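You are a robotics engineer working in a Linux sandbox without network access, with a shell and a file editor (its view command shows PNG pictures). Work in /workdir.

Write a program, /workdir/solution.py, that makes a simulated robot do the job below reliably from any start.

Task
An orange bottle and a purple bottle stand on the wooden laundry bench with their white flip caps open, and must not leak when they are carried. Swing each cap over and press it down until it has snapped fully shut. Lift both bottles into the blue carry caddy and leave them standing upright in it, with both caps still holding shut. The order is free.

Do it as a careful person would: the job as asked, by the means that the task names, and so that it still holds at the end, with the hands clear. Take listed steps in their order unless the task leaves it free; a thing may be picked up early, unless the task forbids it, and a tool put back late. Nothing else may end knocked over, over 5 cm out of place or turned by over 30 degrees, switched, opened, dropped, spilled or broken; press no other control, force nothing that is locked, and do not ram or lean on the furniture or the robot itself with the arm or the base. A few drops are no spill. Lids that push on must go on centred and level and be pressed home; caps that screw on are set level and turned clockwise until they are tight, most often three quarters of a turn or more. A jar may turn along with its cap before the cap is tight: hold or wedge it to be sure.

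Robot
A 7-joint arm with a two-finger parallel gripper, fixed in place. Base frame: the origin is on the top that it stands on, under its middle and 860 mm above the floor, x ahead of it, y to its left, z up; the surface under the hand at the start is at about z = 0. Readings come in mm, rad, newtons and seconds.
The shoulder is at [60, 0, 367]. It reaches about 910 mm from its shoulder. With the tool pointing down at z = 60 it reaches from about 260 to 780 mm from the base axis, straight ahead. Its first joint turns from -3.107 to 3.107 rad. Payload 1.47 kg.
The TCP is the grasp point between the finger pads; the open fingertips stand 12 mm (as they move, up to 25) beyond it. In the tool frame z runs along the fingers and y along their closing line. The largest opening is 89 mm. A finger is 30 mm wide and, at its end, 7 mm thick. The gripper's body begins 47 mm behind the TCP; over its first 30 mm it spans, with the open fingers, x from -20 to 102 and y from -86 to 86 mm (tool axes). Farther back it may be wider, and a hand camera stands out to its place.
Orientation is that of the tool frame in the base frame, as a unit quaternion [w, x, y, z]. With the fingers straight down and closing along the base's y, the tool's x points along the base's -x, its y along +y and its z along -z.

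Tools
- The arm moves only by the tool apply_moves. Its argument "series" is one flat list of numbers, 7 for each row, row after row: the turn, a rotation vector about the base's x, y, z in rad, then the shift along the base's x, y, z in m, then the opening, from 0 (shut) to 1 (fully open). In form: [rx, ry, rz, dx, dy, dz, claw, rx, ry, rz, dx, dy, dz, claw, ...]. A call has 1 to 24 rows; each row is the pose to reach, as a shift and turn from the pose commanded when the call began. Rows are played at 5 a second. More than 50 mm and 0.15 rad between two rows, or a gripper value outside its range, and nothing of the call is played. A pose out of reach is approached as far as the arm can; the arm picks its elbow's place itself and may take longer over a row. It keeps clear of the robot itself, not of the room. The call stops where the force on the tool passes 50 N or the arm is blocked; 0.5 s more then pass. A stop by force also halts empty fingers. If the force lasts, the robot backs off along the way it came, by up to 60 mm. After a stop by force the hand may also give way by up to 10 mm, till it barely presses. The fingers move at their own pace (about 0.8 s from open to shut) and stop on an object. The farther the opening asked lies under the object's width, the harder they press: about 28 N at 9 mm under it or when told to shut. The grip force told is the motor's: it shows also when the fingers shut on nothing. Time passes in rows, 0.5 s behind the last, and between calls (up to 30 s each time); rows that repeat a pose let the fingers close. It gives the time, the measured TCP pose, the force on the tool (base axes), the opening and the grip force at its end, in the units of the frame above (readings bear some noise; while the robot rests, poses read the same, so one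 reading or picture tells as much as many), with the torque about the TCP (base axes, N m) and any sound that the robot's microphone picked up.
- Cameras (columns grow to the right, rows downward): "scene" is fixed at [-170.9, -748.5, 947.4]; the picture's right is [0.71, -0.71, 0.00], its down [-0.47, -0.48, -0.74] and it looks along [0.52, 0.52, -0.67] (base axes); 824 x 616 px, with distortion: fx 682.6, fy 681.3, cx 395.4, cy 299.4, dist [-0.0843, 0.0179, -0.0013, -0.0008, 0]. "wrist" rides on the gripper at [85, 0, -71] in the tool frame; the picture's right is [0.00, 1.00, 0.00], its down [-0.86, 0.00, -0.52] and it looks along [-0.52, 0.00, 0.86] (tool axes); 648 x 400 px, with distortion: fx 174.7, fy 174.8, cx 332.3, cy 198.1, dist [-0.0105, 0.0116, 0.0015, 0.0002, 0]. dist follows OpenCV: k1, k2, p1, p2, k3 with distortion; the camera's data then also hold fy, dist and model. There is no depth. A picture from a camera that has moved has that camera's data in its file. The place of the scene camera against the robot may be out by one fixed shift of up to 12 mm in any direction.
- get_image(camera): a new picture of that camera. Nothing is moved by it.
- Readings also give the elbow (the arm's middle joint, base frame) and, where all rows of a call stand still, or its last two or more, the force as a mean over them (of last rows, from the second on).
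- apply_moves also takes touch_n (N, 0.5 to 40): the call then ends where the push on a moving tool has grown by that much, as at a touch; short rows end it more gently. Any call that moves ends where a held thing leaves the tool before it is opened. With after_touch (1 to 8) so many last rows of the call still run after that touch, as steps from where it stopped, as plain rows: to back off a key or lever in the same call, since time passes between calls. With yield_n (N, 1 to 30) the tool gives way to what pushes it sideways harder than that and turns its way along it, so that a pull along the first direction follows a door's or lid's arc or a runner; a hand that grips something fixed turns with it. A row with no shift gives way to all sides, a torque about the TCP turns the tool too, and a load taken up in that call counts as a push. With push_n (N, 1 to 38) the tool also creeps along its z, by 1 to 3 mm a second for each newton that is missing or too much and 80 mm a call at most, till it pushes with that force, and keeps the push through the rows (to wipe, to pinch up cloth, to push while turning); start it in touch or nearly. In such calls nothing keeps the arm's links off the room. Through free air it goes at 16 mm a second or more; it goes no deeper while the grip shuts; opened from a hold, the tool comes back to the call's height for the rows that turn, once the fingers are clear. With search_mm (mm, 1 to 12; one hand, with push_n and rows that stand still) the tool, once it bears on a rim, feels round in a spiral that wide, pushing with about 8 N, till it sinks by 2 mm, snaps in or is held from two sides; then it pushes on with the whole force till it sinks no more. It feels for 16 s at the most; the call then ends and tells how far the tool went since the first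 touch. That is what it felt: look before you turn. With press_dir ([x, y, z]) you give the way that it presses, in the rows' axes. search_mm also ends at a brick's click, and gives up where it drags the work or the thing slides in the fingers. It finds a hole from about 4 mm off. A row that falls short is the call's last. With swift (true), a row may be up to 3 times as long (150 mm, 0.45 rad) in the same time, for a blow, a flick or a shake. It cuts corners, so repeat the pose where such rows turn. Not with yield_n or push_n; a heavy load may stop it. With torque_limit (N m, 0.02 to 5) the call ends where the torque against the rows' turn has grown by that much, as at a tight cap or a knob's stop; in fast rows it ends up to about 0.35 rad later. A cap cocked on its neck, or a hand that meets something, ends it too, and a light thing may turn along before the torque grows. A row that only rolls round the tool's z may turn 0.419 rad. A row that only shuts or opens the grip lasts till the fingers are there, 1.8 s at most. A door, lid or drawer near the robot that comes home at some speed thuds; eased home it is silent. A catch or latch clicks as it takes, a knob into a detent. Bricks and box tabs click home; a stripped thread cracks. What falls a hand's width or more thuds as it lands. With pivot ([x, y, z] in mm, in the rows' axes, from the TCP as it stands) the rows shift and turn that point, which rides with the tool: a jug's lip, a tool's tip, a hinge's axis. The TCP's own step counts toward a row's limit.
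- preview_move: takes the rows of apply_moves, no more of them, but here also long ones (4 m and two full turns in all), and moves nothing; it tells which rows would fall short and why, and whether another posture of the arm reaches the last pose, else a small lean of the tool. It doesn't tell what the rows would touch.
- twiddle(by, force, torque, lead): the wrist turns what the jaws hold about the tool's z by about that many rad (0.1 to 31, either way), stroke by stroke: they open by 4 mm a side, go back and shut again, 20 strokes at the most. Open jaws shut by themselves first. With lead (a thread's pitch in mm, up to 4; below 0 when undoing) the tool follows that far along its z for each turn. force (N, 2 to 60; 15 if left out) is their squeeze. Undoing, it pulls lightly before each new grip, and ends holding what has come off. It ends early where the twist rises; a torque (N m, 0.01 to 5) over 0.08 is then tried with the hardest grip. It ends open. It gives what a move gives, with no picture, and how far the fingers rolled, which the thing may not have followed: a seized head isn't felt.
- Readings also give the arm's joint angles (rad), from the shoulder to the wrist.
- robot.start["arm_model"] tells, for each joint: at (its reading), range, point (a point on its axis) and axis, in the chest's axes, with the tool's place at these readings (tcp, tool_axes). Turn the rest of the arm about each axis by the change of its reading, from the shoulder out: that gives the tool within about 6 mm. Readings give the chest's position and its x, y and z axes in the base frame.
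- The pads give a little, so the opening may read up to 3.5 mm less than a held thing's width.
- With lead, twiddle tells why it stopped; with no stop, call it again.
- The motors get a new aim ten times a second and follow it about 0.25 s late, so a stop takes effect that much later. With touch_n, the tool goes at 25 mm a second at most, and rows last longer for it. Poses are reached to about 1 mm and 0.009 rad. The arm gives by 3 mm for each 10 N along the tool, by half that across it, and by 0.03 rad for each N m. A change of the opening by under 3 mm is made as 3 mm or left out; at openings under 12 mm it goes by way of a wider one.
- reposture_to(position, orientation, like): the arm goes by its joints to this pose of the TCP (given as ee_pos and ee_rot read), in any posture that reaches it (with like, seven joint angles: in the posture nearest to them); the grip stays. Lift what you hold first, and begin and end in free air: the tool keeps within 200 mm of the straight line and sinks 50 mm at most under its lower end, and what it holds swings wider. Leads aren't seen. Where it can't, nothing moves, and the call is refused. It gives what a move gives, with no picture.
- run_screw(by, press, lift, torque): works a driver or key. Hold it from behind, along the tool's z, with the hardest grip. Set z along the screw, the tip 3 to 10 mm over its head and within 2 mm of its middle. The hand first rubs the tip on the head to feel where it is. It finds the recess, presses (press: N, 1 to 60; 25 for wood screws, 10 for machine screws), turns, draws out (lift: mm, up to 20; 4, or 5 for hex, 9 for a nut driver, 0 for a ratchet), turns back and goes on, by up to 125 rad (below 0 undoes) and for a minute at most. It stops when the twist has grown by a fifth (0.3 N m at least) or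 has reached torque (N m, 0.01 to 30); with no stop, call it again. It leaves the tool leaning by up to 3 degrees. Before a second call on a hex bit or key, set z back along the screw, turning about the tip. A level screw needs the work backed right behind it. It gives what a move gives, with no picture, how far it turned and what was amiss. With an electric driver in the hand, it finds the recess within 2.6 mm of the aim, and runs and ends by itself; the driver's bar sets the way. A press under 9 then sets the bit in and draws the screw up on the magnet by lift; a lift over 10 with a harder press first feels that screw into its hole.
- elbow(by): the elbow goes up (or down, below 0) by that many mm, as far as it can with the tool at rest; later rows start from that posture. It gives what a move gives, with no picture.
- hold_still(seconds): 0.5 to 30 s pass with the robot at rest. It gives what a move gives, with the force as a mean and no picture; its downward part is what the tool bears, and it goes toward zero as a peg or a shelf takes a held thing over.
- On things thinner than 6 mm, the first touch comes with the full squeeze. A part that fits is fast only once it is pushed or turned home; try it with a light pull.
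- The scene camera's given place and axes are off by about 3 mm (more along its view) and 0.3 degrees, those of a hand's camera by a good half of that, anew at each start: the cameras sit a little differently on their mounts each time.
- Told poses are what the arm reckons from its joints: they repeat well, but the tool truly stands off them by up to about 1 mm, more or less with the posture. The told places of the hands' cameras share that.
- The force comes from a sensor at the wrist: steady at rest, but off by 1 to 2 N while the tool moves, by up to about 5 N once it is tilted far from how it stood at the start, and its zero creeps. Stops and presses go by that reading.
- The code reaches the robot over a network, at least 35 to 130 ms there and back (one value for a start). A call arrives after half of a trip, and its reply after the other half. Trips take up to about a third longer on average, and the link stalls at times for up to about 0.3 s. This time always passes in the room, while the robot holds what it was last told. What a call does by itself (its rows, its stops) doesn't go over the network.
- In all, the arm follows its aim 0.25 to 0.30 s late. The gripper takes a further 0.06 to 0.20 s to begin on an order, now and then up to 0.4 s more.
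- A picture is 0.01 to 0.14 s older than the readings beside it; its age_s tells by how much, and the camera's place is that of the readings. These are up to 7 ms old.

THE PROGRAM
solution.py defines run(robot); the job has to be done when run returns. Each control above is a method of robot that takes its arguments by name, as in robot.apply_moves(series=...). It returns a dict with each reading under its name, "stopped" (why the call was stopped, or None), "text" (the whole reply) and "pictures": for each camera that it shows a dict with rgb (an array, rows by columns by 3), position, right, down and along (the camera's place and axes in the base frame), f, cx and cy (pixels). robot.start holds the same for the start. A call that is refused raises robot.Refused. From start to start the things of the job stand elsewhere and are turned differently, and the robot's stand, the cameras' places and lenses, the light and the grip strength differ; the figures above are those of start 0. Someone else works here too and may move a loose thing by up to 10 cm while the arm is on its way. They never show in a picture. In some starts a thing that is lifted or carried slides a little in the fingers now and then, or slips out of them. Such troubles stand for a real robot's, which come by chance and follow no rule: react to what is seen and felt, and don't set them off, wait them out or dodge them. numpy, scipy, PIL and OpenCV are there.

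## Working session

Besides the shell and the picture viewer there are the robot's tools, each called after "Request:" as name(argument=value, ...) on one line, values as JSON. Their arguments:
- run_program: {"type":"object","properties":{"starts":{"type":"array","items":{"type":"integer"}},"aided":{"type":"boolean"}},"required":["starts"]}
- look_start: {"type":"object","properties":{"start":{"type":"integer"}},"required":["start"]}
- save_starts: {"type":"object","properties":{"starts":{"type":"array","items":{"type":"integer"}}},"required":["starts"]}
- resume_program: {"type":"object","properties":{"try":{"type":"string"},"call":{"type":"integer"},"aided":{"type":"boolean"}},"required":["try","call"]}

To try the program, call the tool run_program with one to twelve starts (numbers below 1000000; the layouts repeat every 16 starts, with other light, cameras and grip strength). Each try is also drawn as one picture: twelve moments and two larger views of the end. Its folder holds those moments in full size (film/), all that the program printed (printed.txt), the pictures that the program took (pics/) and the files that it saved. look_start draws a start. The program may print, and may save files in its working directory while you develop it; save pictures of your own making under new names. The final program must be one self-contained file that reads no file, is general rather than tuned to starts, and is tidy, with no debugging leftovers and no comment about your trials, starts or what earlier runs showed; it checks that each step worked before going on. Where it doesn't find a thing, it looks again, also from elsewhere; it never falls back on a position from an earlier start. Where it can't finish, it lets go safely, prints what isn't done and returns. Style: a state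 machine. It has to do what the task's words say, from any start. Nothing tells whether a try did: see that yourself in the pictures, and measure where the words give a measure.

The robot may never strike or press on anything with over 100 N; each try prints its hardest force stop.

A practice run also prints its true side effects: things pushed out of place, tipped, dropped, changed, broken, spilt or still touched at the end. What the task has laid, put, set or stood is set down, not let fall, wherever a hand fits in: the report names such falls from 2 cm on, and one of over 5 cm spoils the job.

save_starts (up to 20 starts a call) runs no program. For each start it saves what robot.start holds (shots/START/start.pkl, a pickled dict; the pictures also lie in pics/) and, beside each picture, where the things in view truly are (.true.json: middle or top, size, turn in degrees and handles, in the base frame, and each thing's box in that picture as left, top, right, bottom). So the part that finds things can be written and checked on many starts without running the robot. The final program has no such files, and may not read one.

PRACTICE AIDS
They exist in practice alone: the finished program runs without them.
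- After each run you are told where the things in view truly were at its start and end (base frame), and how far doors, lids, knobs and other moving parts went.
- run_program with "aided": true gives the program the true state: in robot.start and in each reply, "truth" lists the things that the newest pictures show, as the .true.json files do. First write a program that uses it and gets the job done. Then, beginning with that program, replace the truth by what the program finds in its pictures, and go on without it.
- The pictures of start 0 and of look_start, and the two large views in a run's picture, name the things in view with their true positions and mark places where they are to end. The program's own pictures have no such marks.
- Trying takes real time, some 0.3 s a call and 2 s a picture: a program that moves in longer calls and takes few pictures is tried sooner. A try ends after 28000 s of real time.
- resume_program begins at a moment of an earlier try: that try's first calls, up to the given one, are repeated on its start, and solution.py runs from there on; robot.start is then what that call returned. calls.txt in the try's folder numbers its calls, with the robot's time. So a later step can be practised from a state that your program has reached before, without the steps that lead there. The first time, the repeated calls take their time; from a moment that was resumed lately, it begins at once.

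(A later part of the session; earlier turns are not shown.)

View /tmp/m0.png

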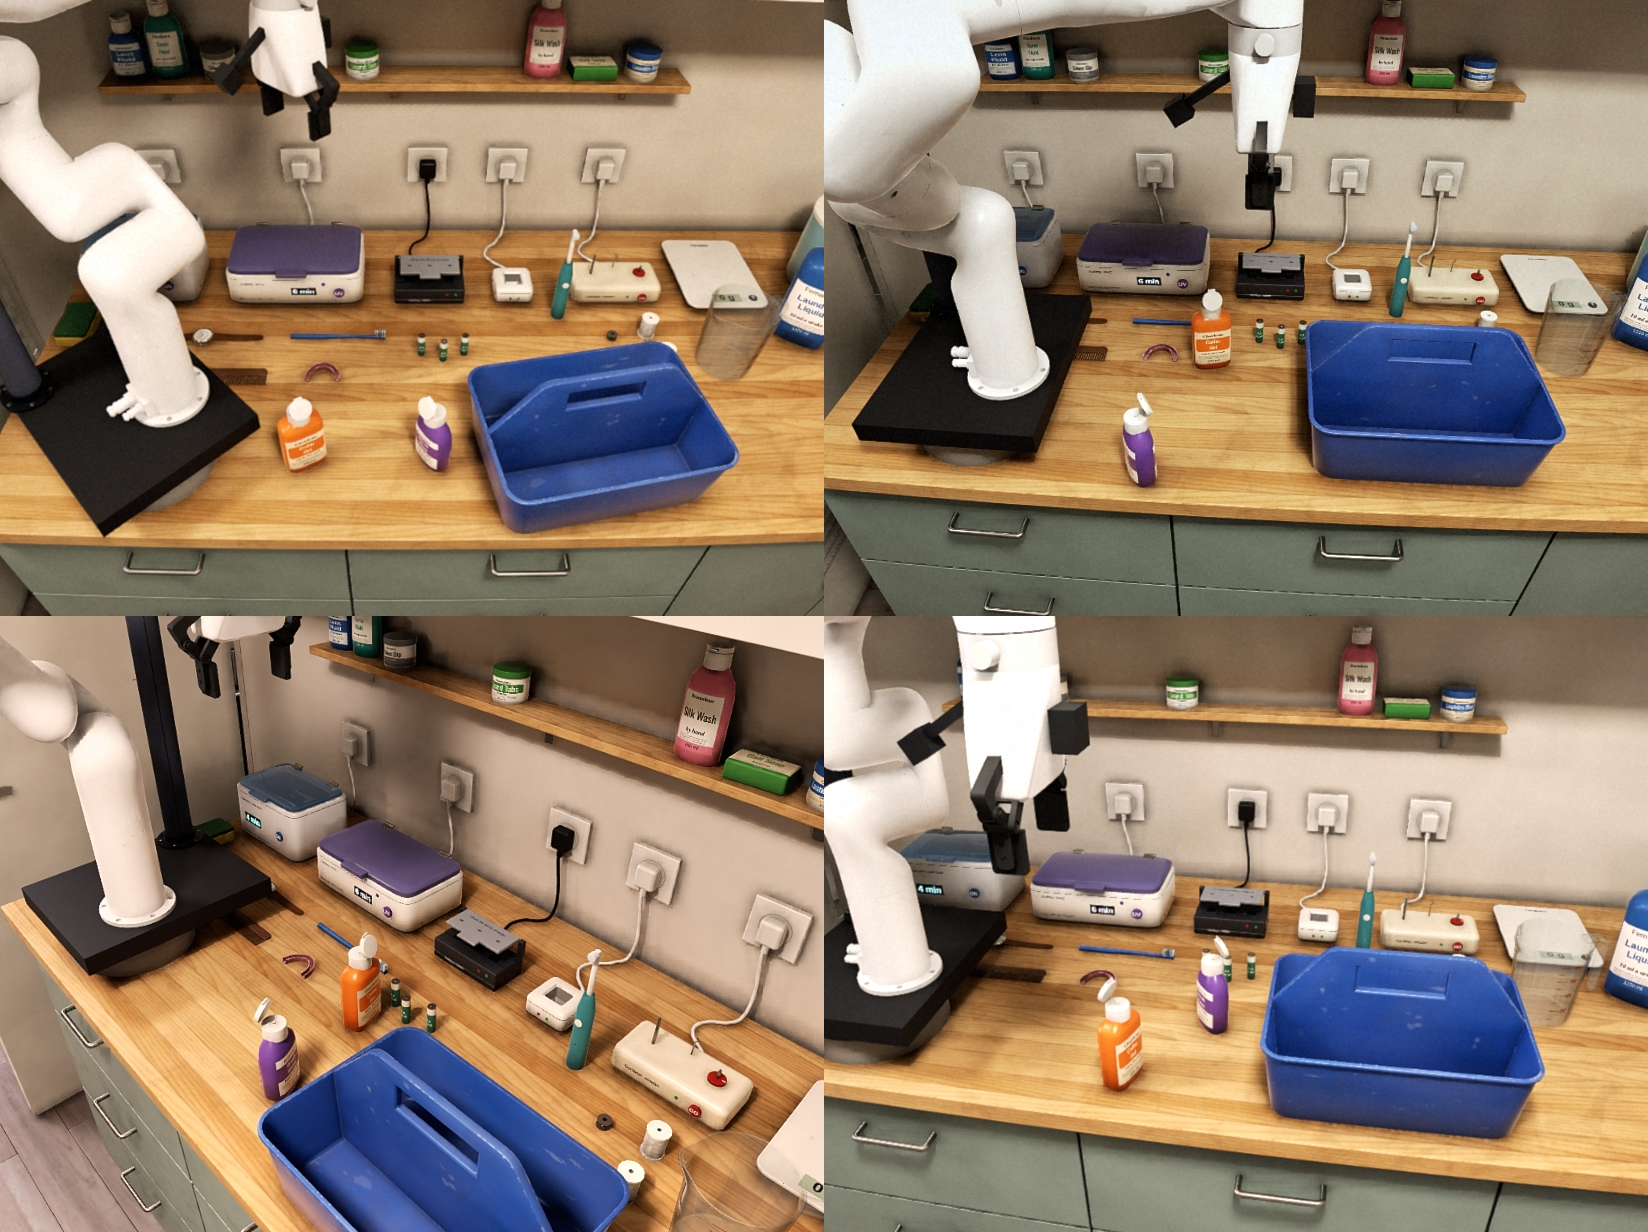

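View /tmp/m1.png

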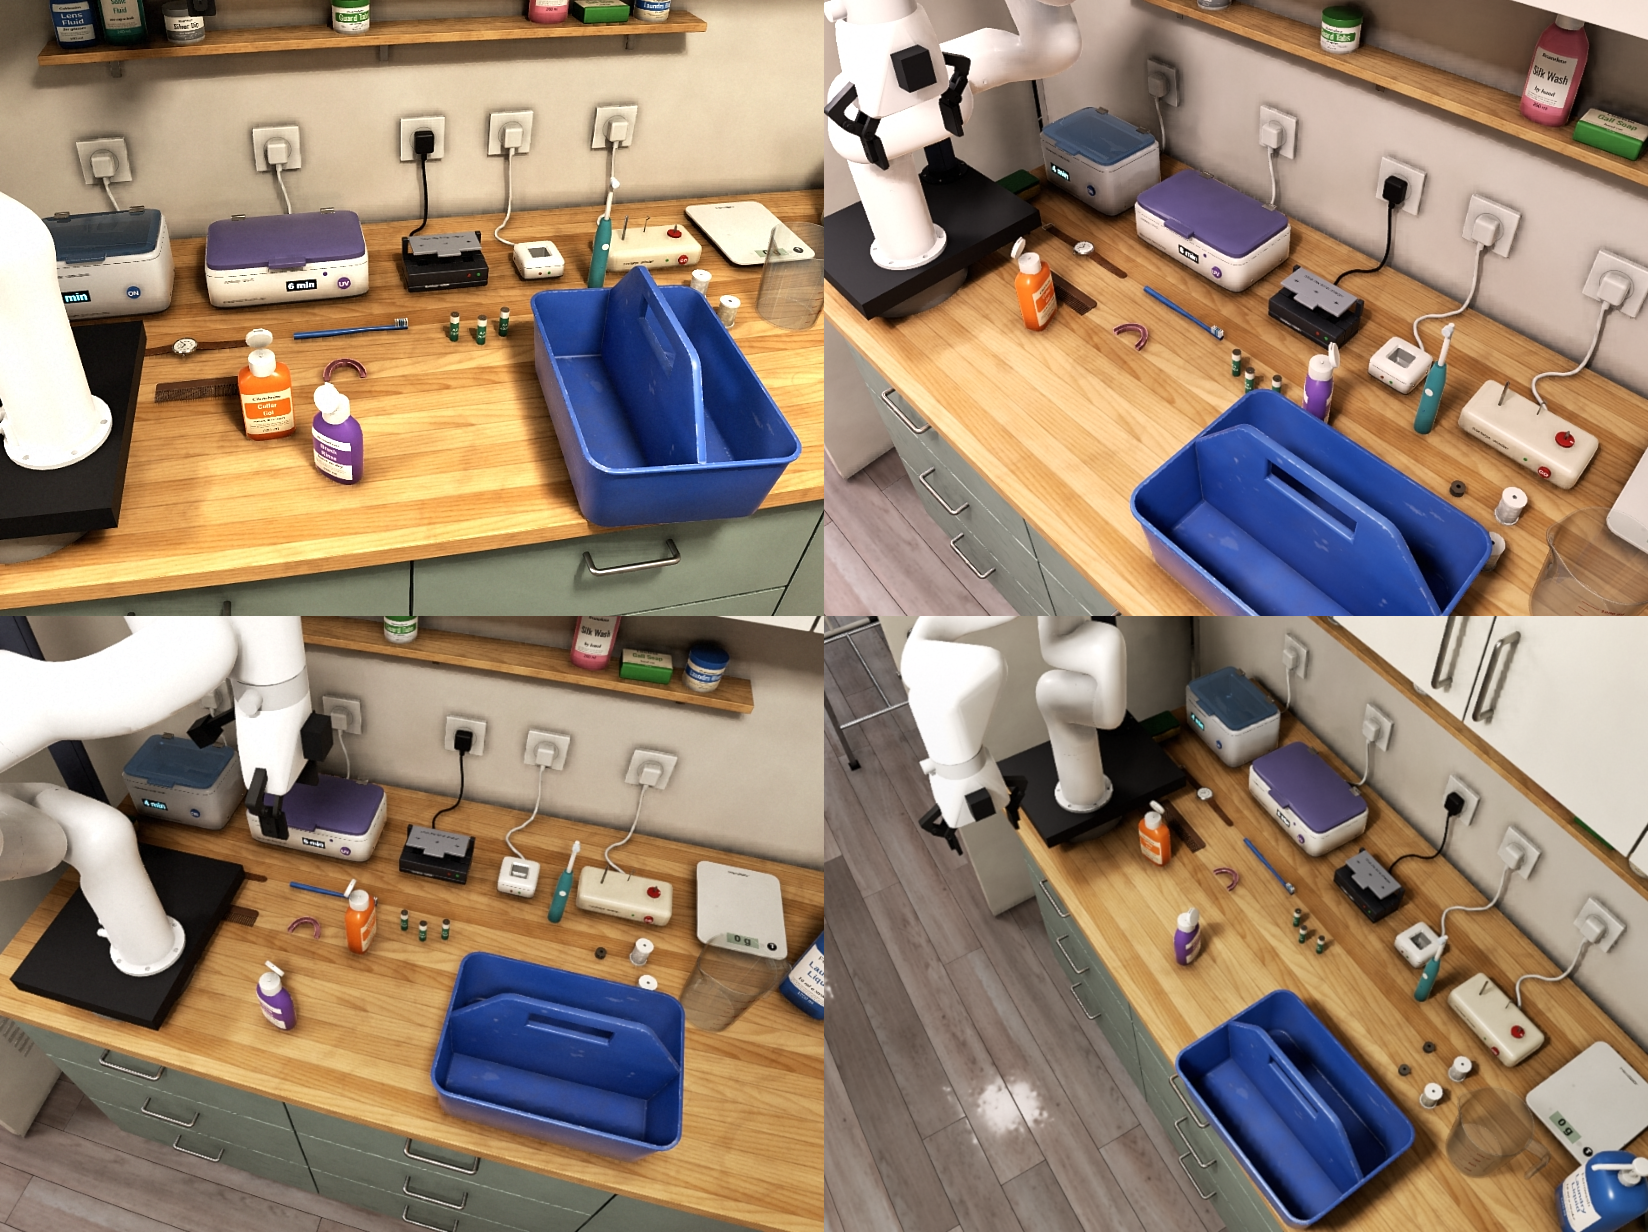

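View /tmp/m2.png

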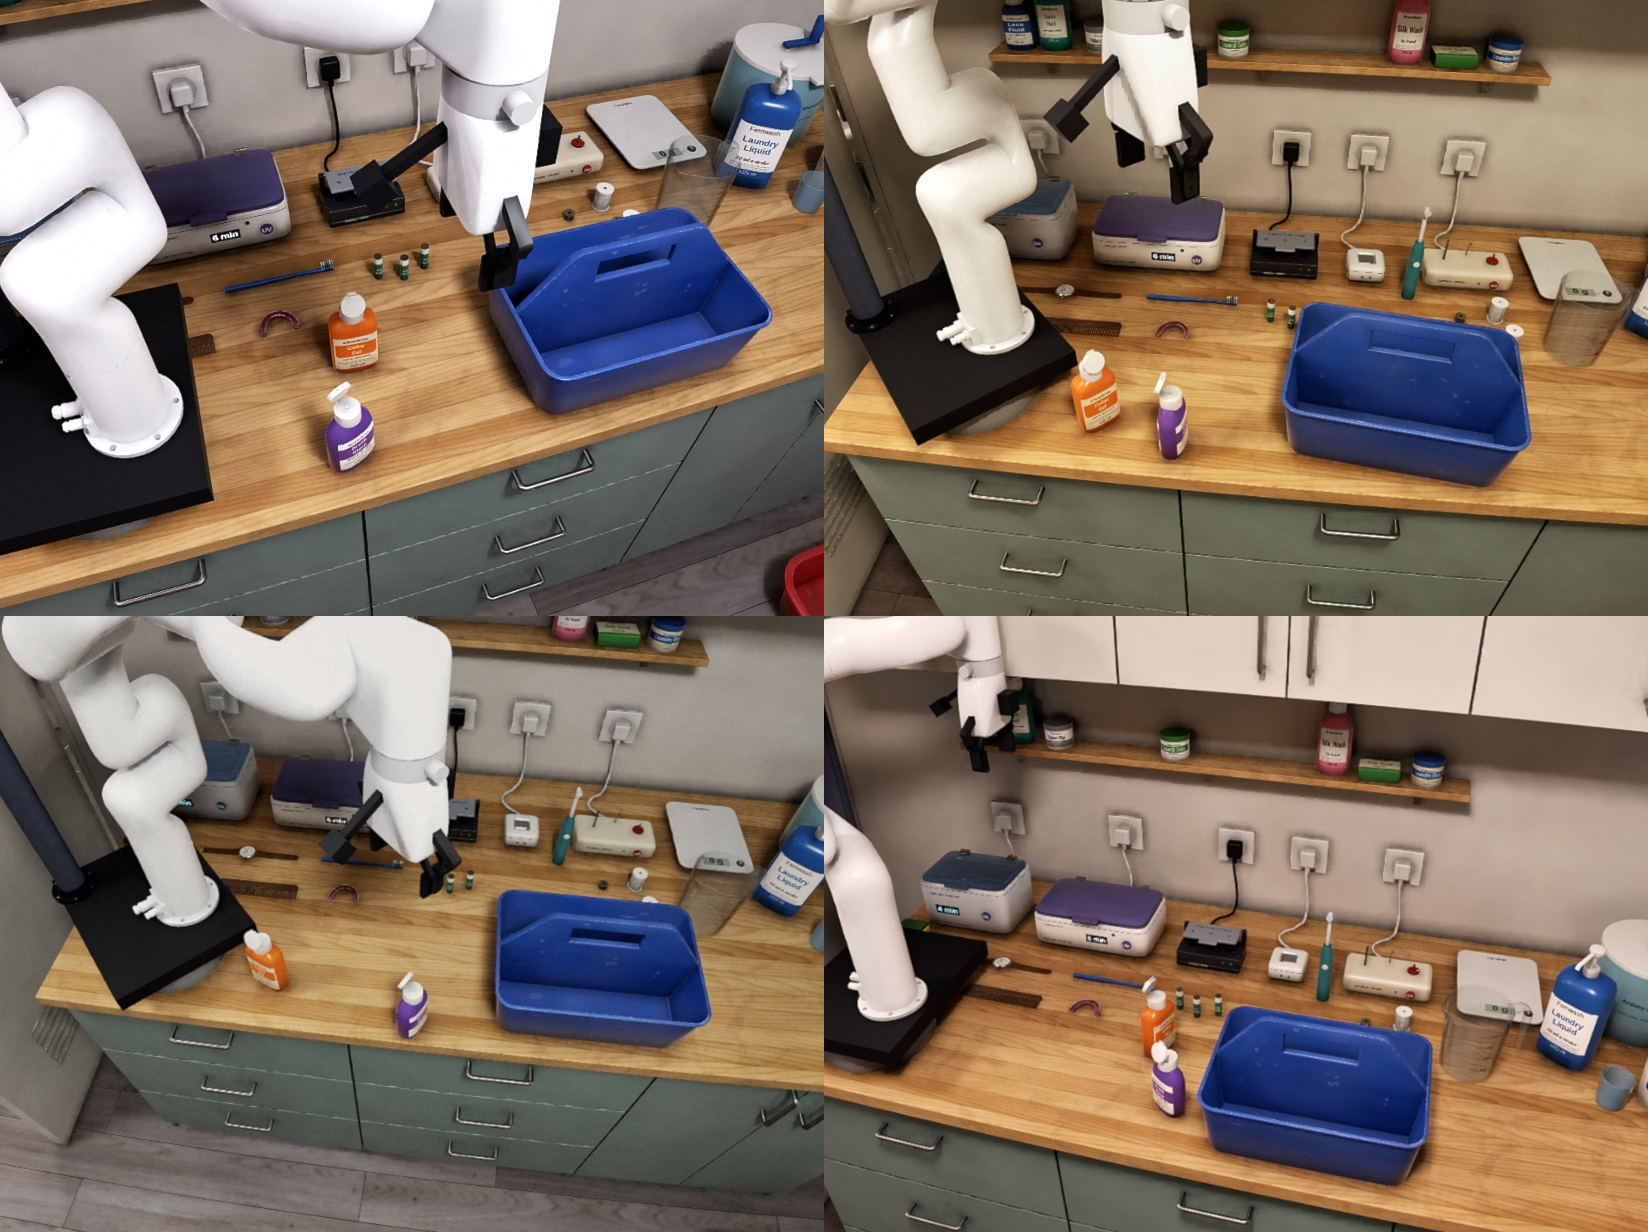

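View /tmp/m3.png

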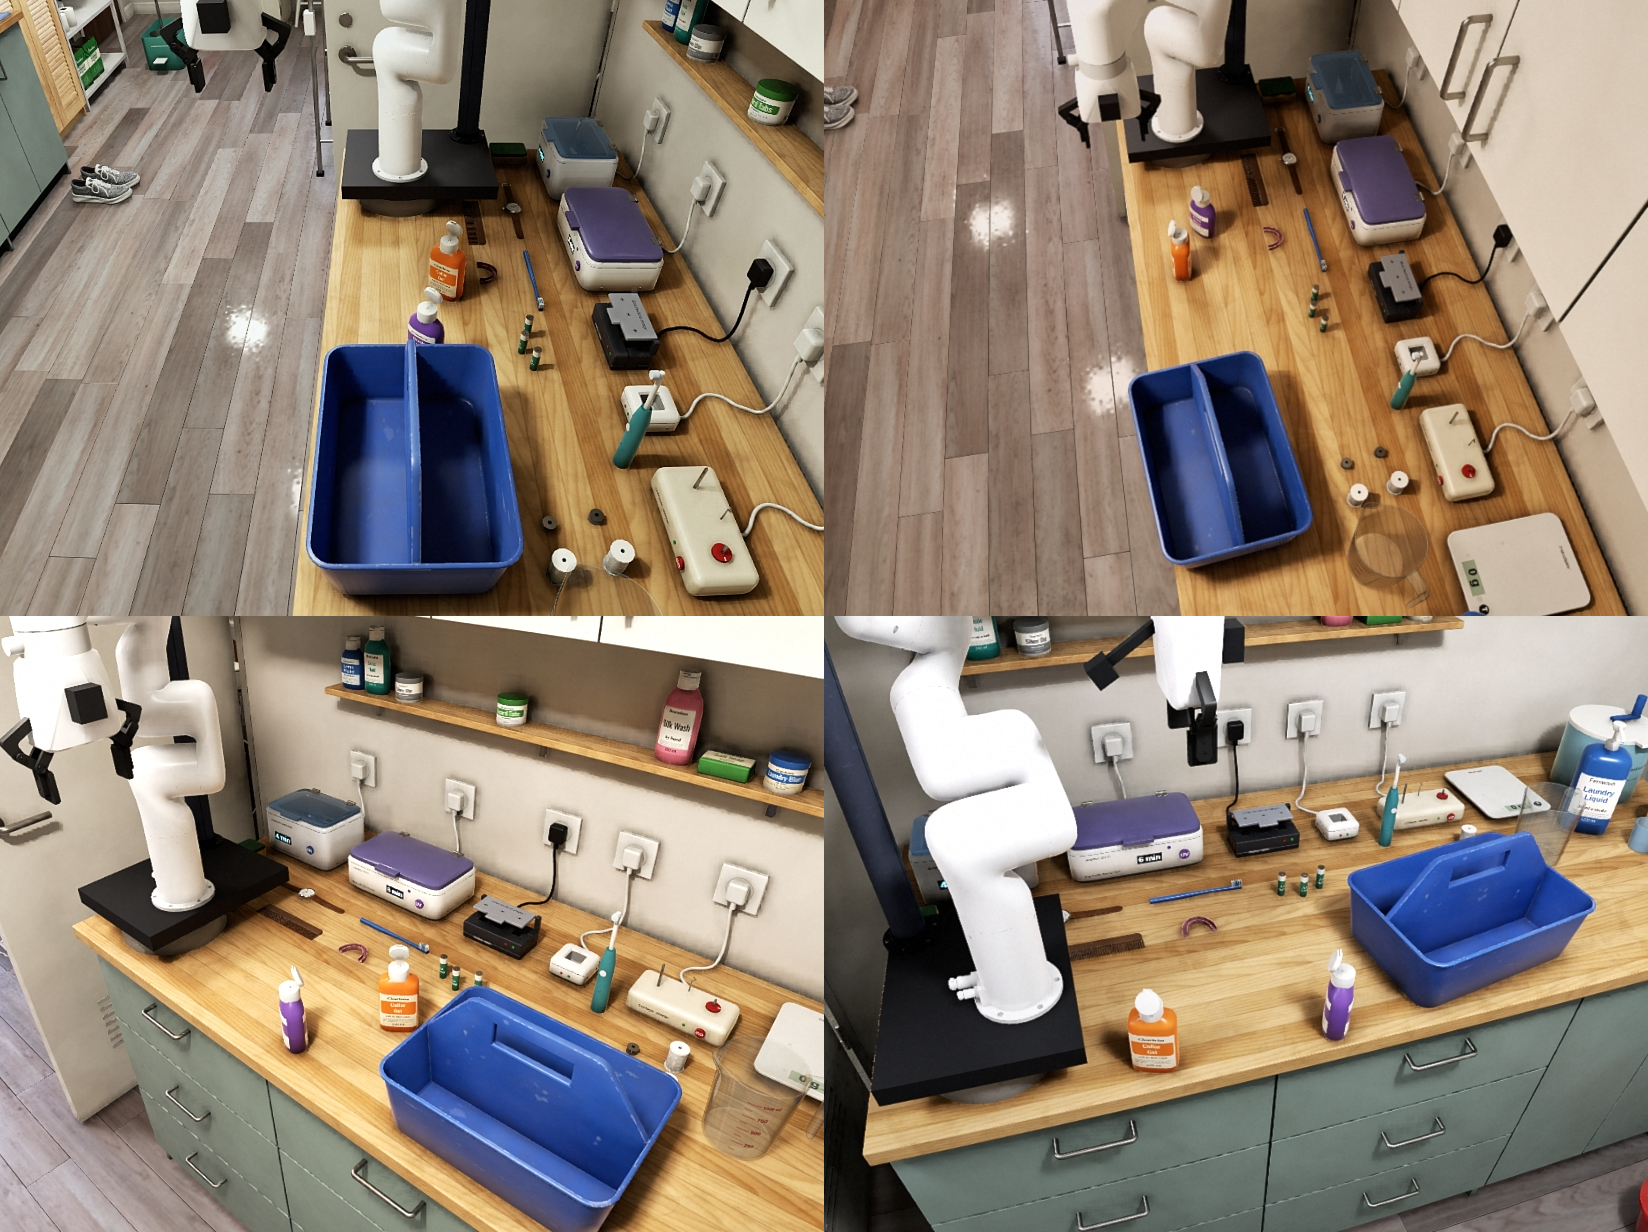

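```bash
cd /workdir; python3 -c "
import cv2,numpy as np,json
out=[]
for s in range(16):
    im=cv2.imread(f'shots/{s}/pics/000_scene.png')
    T={t['name']:t for t in json.load(open(f'shots/{s}/pics/000_scene.true.json'))['things']}
    for n in ('collar gel bottle','brush rinse bottle'):
        b=T[n]['box'];cx=(b[0]+b[2])//2;cy=(b[1]+b[3])//2-8
        c=cv2.getRectSubPix(im,(70,110),(cx,cy))
        out.append(cv2.resize(c,None,fx=3,fy=3,interpolation=cv2.INTER_CUBIC))
cv2.imwrite('/tmp/z.png',np.vstack([np.hstack(out[i*8:i*8+8]) for i in range(4)]))
ims=[cv2.imread(f'shots/{s}/pics/000_wrist.png') for s in range(1,10)]
cv2.imwrite('/tmp/w.png',np.vstack([np.hstack(ims[i*3:i*3+3]) for i in range(3)]))
"
```

```text
(no output)
```

View /tmp/z.png

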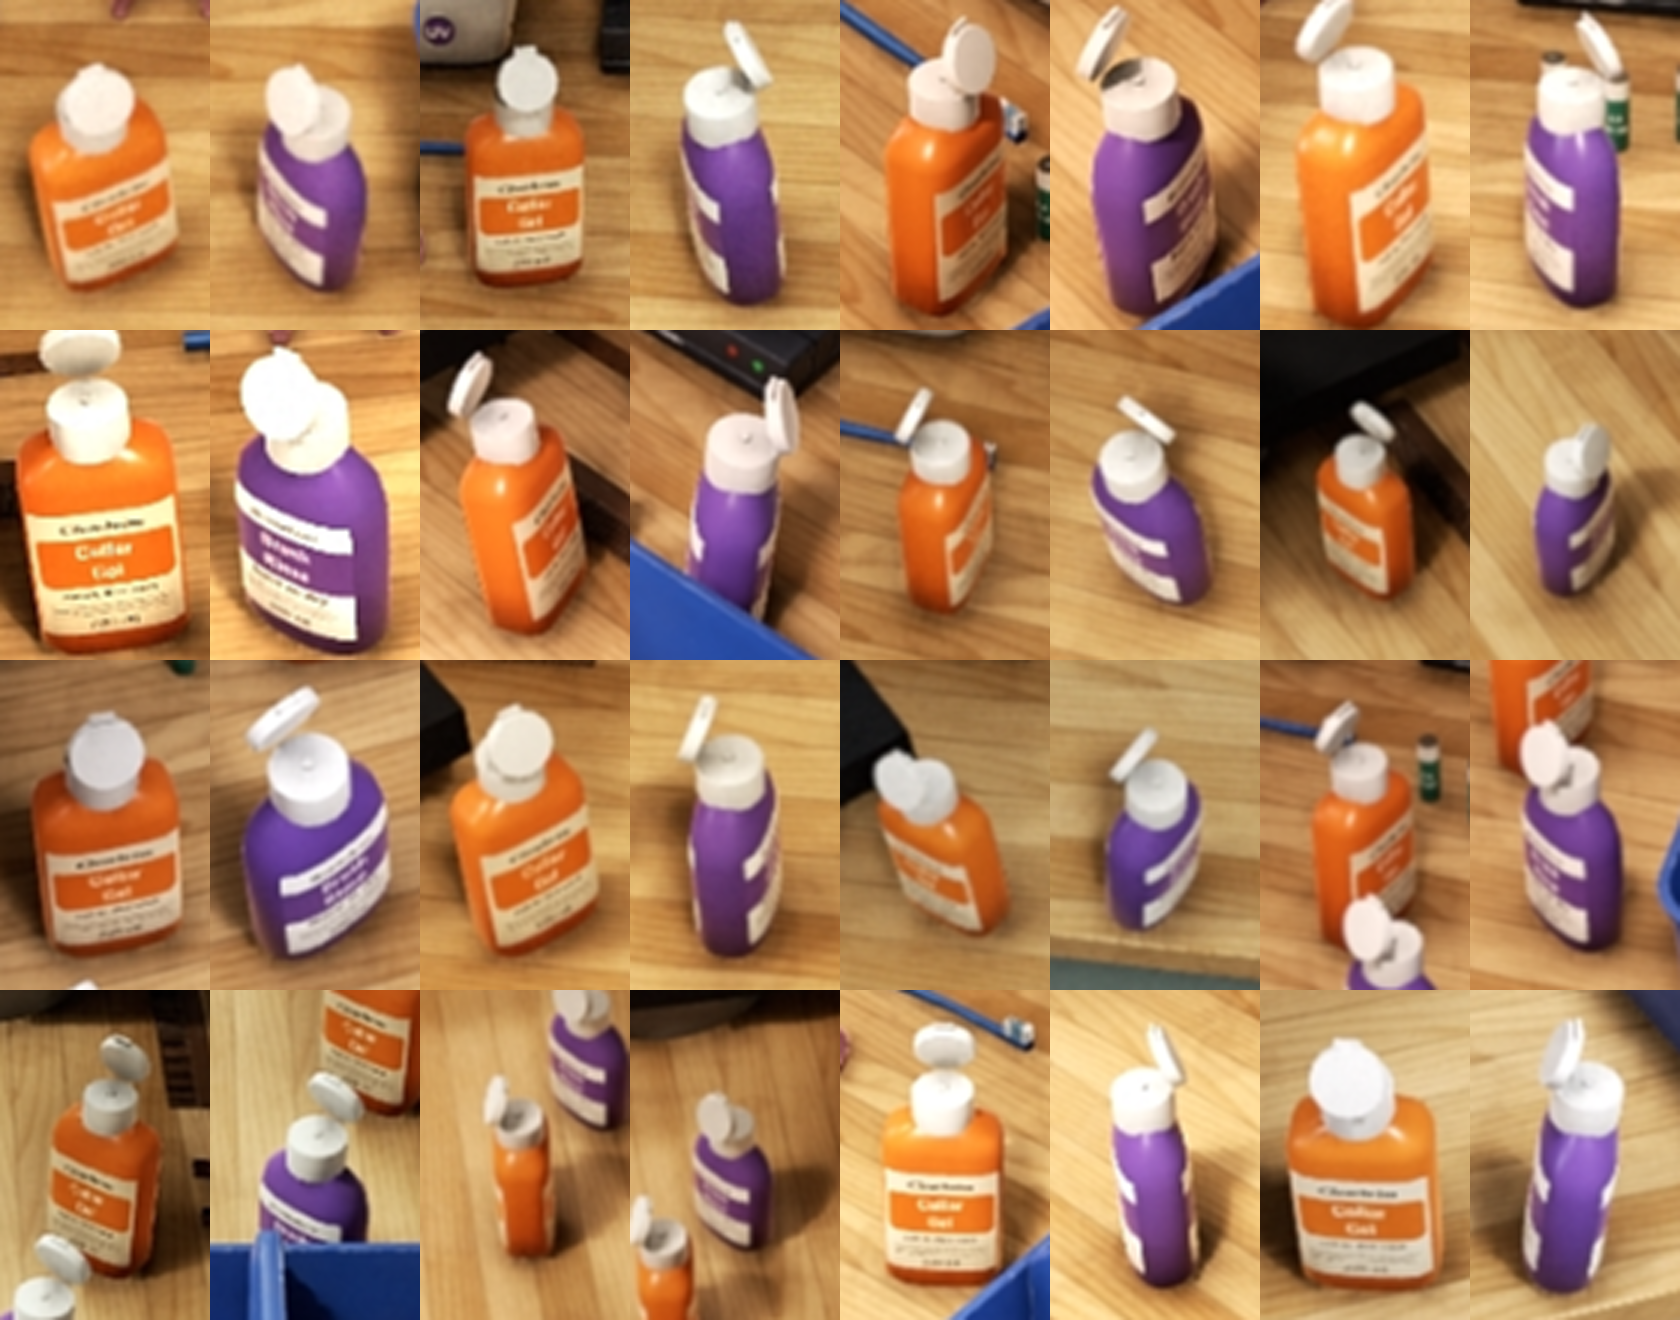

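View /tmp/w.png

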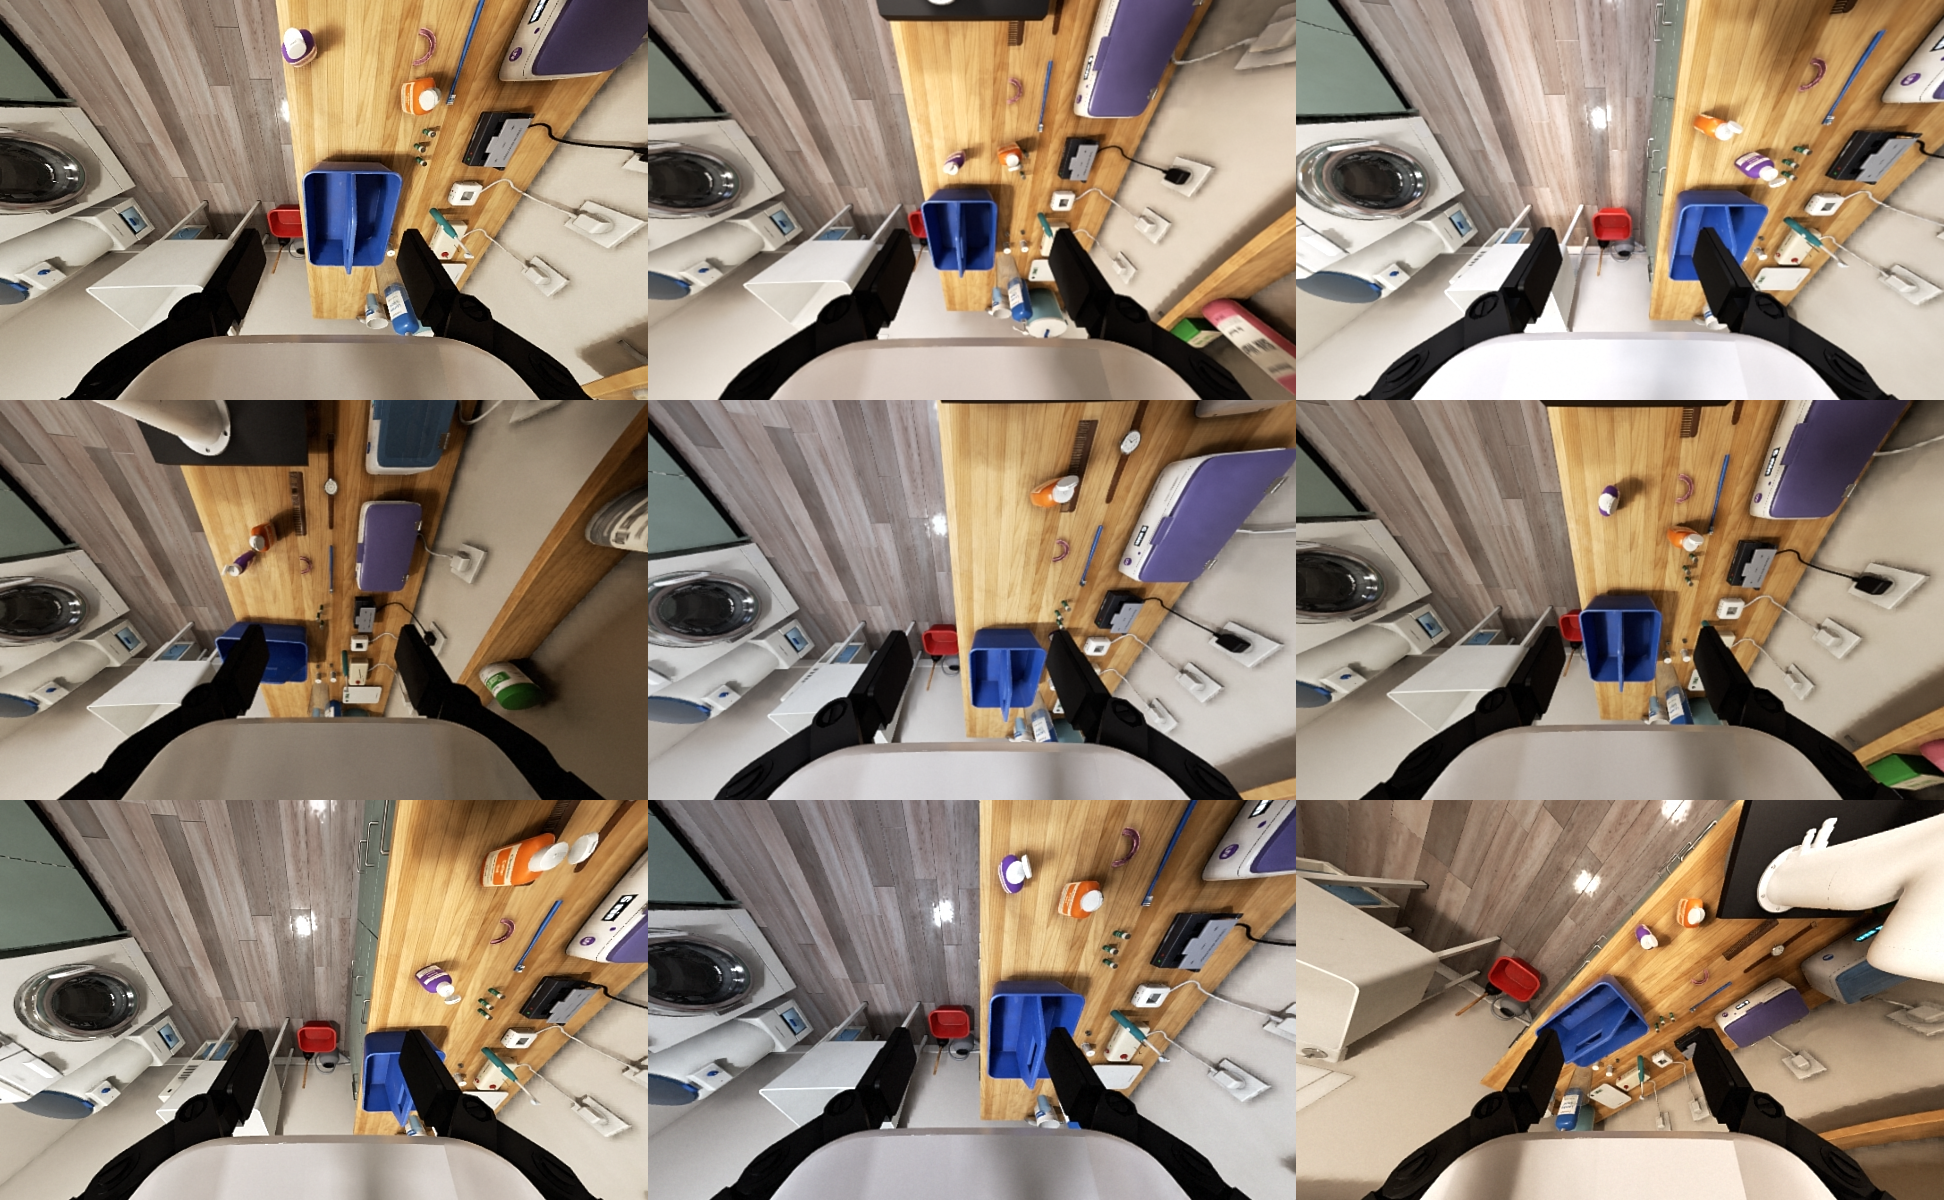

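```bash
mkdir -p /workdir/dev; cd /workdir; cat > dev/base.py <<'E'
import numpy as np, pickle, json
from scipy.spatial.transform import Rotation as Rot
Z=np.array([0,0,1.])
def rotq(q): return Rot.from_quat([q[1],q[2],q[3],q[0]]).as_matrix()
def tool(az,tilt=0.):
    """az: heading of the tool's -x; tilt>0: fingers lean toward that heading"""
    return Rot.from_euler('z',az).as_matrix()@Rot.from_euler('y',-tilt).as_matrix()@np.diag([-1.,1,-1])
class A:
    def __init__(s,r):
        s.r=r; s.last=r.start; s.claw=1.; s.log=[]; s.T={}; s.upd(r.start)
    def upd(s,o):
        if 'ee_pos' in o: s.last=o
        tr=o.get('truth')
        if tr:
            if isinstance(tr,dict): tr=tr.get('things',tr)
            for t in tr: s.T[t['name']]=t
        return o
    @property
    def p(s): return np.array(s.last['ee_pos'])
    @property
    def R(s): return rotq(s.last['ee_rot'])
    def path(s,poses,claw=None,step=45.,**kw):
        if claw is not None: s.claw=claw
        P=[];p0,R0=s.p,s.R
        for p,R in poses:
            p=np.array(p,float);w=Rot.from_matrix(R@R0.T).as_rotvec()
            n=max(1,int(np.ceil(max(np.linalg.norm(p-p0)/step,np.linalg.norm(w)/0.14))))
            for i in range(1,n+1): P.append((p0+(p-p0)*i/n,Rot.from_rotvec(w*i/n).as_matrix()@R0))
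            p0,R0=p,R
        while P:
            ch,P=P[:20],P[20:]
            rows=[]
            for p,R in ch: rows+=list(Rot.from_matrix(R@s.R.T).as_rotvec())+list((p-s.p)/1000)+[s.claw]
            o=s.upd(s.r.apply_moves(series=[float(x) for x in rows],**kw))
            if o['stopped']: print('STOP',o['stopped']); break
        return o
    def go(s,p,R=None,**kw): return s.path([(p,s.R if R is None else R)],**kw)
    def pic(s,c,tag=''):
        o=s.upd(s.r.get_image(camera=c))
        s.log.append(dict(tag=tag,cam=c,pic=o['pictures'][c],p=s.p,R=s.R,truth=json.loads(json.dumps(s.T)),opening=s.last['opening']))
        return o
    def save(s): pickle.dump(s.log,open('log.pkl','wb'))
    def say(s,tag=''):
        o=s.last; print(tag,o['t'],o['ee_pos'],'F',o['contact_force'],'op',o['opening'],o['grip_force'],'q',o['joint angles'],o['stopped'],[l for l in o['text'].split('\n') if 'sound' in l or 'click' in l])
E
cat > dev/e1.py <<'E'
def run(robot):
    a=A(robot)
    print(type(robot.start['truth']))
    for nm in ('collar gel','brush rinse'):
        b=a.T[nm+' bottle']; c=np.array(b['centre']); top=b['foot_top_z'][1]
        for az,tilt,off,h in ((0,0,0,110),(0,0.0,-40,70),(0.9,0.0,-20,70),(-0.9,0.0,-20,70),(0,0.4,-20,70)):
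            u=np.array([np.cos(az),np.sin(az),0])
            o=a.go(np.array([c[0],c[1],top+h+10])+u*off,tool(az,tilt)); a.pic('wrist',nm)
    print(o.keys(), o['pictures'].keys() if o.get('pictures') else None); print(o['text'])
    a.pic('scene')
    for nm in ('collar gel','brush rinse'):
        b=a.T[nm+' bottle']; c=np.array(b['centre']); top=b['foot_top_z'][1]
        y=np.radians(b['yaw']); d=np.array([np.sin(y),-np.cos(y),0])
        az=y if np.cos(y)>0 else y+np.pi
        R=tool(az); o0=np.array([c[0],c[1],top])
        a.go(o0-d*45+Z*100,R,claw=0)
        a.go(o0-d*45+Z*52); a.pic('wrist','pre');a.pic('scene','pre')
        for dd,h in ((-30,27),(-22,27),(-16,27),(-10,26),(-5,24),(0,20),(3,16),(5,12),(6,10)):
            a.go(o0+d*dd+Z*(h+25),step=5); a.pic('scene','sweep'); a.say(f'{dd} {h}'); print('   ',a.T[nm+' flip cap']['now'],a.T[nm+' bottle']['centre'],a.T[nm+' bottle']['tilt'])
        for f in (3,6,10,15,20,30):
            o=a.go(a.p-Z*12,step=2,touch_n=f); a.pic('scene','press'); a.say(f'press{f}'); print('   ',a.T[nm+' flip cap']['now'],a.T[nm+' bottle']['centre'],a.T[nm+' bottle']['tilt']); print(o['text'])
            if o['contact_force'][2]>25: break
        a.go(a.p+Z*60); a.pic('scene','after'); a.pic('wrist','after');print('   ',a.T[nm+' flip cap']['now'],a.T[nm+' bottle']['centre'],a.T[nm+' bottle']['tilt'])
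    c=np.array(a.T['carry caddy']['centre'])
    for p,az,t in (([520,0,300],0,0),([650,-60,300],0,0),([650,70,300],0,0.),([680,-60,290],0.7,0.),([560,0,200],0,0.5)):
        a.go([a.p[0],a.p[1],300]);a.go(p,tool(az,t),claw=1); a.pic('wrist','caddy'); a.pic('scene','caddy'); a.say()
    a.save()
E
cat dev/base.py dev/e1.py > solution.py
```

```text
(no output)
```

Request:
run_program(starts=[8], aided=true)

```text
start 8: the program ran to its end; ended at 87 s after 115 calls; force stops 0; side effects: none; picture: runs/002_start8/film.png
truly, at the start (base frame, mm): collar gel flip cap middle [366.0, 55.0, 149.0], turned to 70.0 degrees (shut 0.0, open 150.0); brush rinse flip cap middle [315.0, -68.0, 139.0], turned to 70.0 degrees (shut 0.0, open 150.0); collar gel bottle middle [367.0, 70.0, 66.0], turned 177.0 degrees; carry caddy middle [760.0, 5.0, 105.0], turned 0.0 degrees; brush rinse bottle middle [321.0, -82.0, 61.0], turned 24.0 degrees
truly, at the end (base frame, mm): collar gel flip cap middle [367.0, 70.0, 136.0], turned to -0.0 degrees (shut 0.0, open 150.0); brush rinse flip cap middle [321.0, -82.0, 126.0], turned to -0.0 degrees (shut 0.0, open 150.0); collar gel bottle middle [367.0, 70.0, 66.0], turned 177.0 degrees; carry caddy middle [760.0, 5.0, 105.0], turned 0.0 degrees; brush rinse bottle middle [321.0, -82.0, 61.0], turned 24.0 degrees; rechargeable battery middle [490.0, 215.0, 25.0], turned 0.0 degrees; rechargeable battery middle [530.0, 230.0, 25.0], turned 0.0 degrees; rechargeable battery middle [450.0, 230.0, 25.0], turned 0.0 degrees; electric toothbrush head middle [725.0, 326.0, 205.0], turned to -0.0 degrees (shut 0.0, open 360.0); electric toothbrush button middle [725.0, 321.0, 90.0], slid to -0.0 (shut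 0.0, open 3.0); mouth guard middle [270.0, 180.0, 5.0], turned 0.0 degrees; electric toothbrush middle [725.0, 335.0, 105.0], turned 0.0 degrees; laundry bench middle top drawer middle [620.0, 49.0, -201.0], slid to 0.0 (shut 0.0, open 390.0); bobbin middle [820.0, 270.0, 6.0], turned 0.0 degrees; toothbrush middle [292.0, 270.0, 9.0], turned -90.0 degrees; thread reel middle [900.0, 200.0, 22.0], turned 0.0 degrees
truly, parts that move: collar gel flip cap turns from 0 (shut) to 150 (open) degrees: 70 at the start, 0 to 70 on the way, -0 at the end; brush rinse flip cap turns from 0 (shut) to 150 (open) degrees: 70 at the start, 0 to 70 on the way, -0 at the end; ultraviolet steriliser start button slides from 0 (shut) to 3 (open) mm: -0 at the start, -0 to -0 on the way, -0 at the end; battery charger contact lid turns from 0 (shut) to 160 (open) degrees: -0 at the start, -0 to -0 on the way, -0 at the end; ultraviolet steriliser lid turns from 0 (shut) to 100 (open) degrees: -0 at the start, -0 to -0 on the way, -0 at the end; electric toothbrush head turns from 0 (shut) to 360 (open) degrees: -0 at the start, -0 to -0 on the way, -0 at the end; electric toothbrush button slides from 0 (shut) to 3 (open) mm: -0 at the start, -0 to -0 on the way, -0 at the end; laundry bench middle top drawer slides from 0 (shut) to 390 (open) mm: 0 at the start, 0 to 0 on the way, 0 at the end
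4, -0.1, 1.4] op 0.0 21.4 q [-1.382, -0.642, 1.239, 2.848, 0.932, 0.78, 1.747] stopped in row 5: the force on the tool changed by as much as was asked; the commanded pose now lies on the row's line, as far along as the tool got []
    -0.0 [321.0, -82.0, 61.0] 0
t: 67.2
ee_pos: [324.1, -88.6, 154.2]
ee_rot: [-0.001, -0.205, 0.979, -0.001]
contact_force: [-0.4, -0.1, 1.4]
wrist_torque: [-0.08, -0.06, 0.0]
opening: 0.0
grip_force: 21.4
joint angles: [-1.382, -0.642, 1.239, 2.848, 0.932, 0.78, 1.747]
elbow: [79.1, 168.1, 611.9]
joints allow a turn about the tool's z of: [0.349, -5.411]
chest position: [-0.0, -0.0, 366.9]
chest axes: [[1.0, 0.0, 0.0], [0.0, 1.0, 0.0], [0.0, 0.0, 1.0]]
stopped in row 5: the force on the tool changed by as much as was asked; the commanded pose now lies on the row's line, as far along as the tool got
STOP stopped in row 6: the force on the tool changed by as much as was asked; the commanded pose now lies on the row's line, as far along as the tool got
press30 69.3 [326.4, -90.2, 154.4] F [-0.7, 0.4, 2.7] op 0.0 21.7 q [-1.375, -0.613, 1.23, 2.847, 0.902, 0.749, 1.77] stopped in row 6: the force on the tool changed by as much as was asked; the commanded pose now lies on the row's line, as far along as the tool got []
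    -0.0 [321.0, -82.0, 61.0] 0
t: 69.3
ee_pos: [326.4, -90.2, 154.4]
ee_rot: [-0.001, -0.205, 0.979, -0.005]
contact_force: [-0.7, 0.4, 2.7]
wrist_torque: [-0.02, -0.01, 0.0]
opening: 0.0
grip_force: 21.7
joint angles: [-1.375, -0.613, 1.23, 2.847, 0.902, 0.749, 1.77]
elbow: [79.2, 161.0, 617.0]
joints allow a turn about the tool's z of: [0.698, -5.411]
chest position: [-0.0, -0.0, 366.9]
chest axes: [[1.0, 0.0, 0.0], [0.0, 1.0, 0.0], [0.0, 0.0, 1.0]]
stopped in row 6: the force on the tool changed by as much as was asked; the commanded pose now lies on the row's line, as far along as the tool got
    -0.0 [321.0, -82.0, 61.0] 0
 73.7 [521.2, 0.5, 299.4] F [-0.3, 0.9, 0.1] op 88.4 0.1 q [-1.721, -0.749, 1.447, 2.061, 0.777, 1.302, 2.559] None []
 76.3 [650.1, -60.4, 299.2] F [-0.5, 0.4, 0.4] op 88.4 0.1 q [-2.396, -0.869, 1.848, 1.475, 0.831, 1.429, 2.569] None []
 79.6 [650.2, 67.7, 300.3] F [-0.3, 0.1, 0.4] op 88.4 0.1 q [-2.178, -0.874, 1.838, 1.475, 0.843, 1.431, 2.787] None []
 83.4 [680.5, -59.0, 289.7] F [0.1, 0.4, 0.1] op 88.4 0.0 q [-2.538, -0.885, 1.991, 1.328, 0.801, 1.421, 1.929] None []
 86.8 [560.0, -0.0, 199.8] F [-0.2, 0.2, 0.1] op 88.4 0.0 q [-1.745, -0.59, 1.831, 2.384, 1.494, 0.429, 2.058] None []
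```

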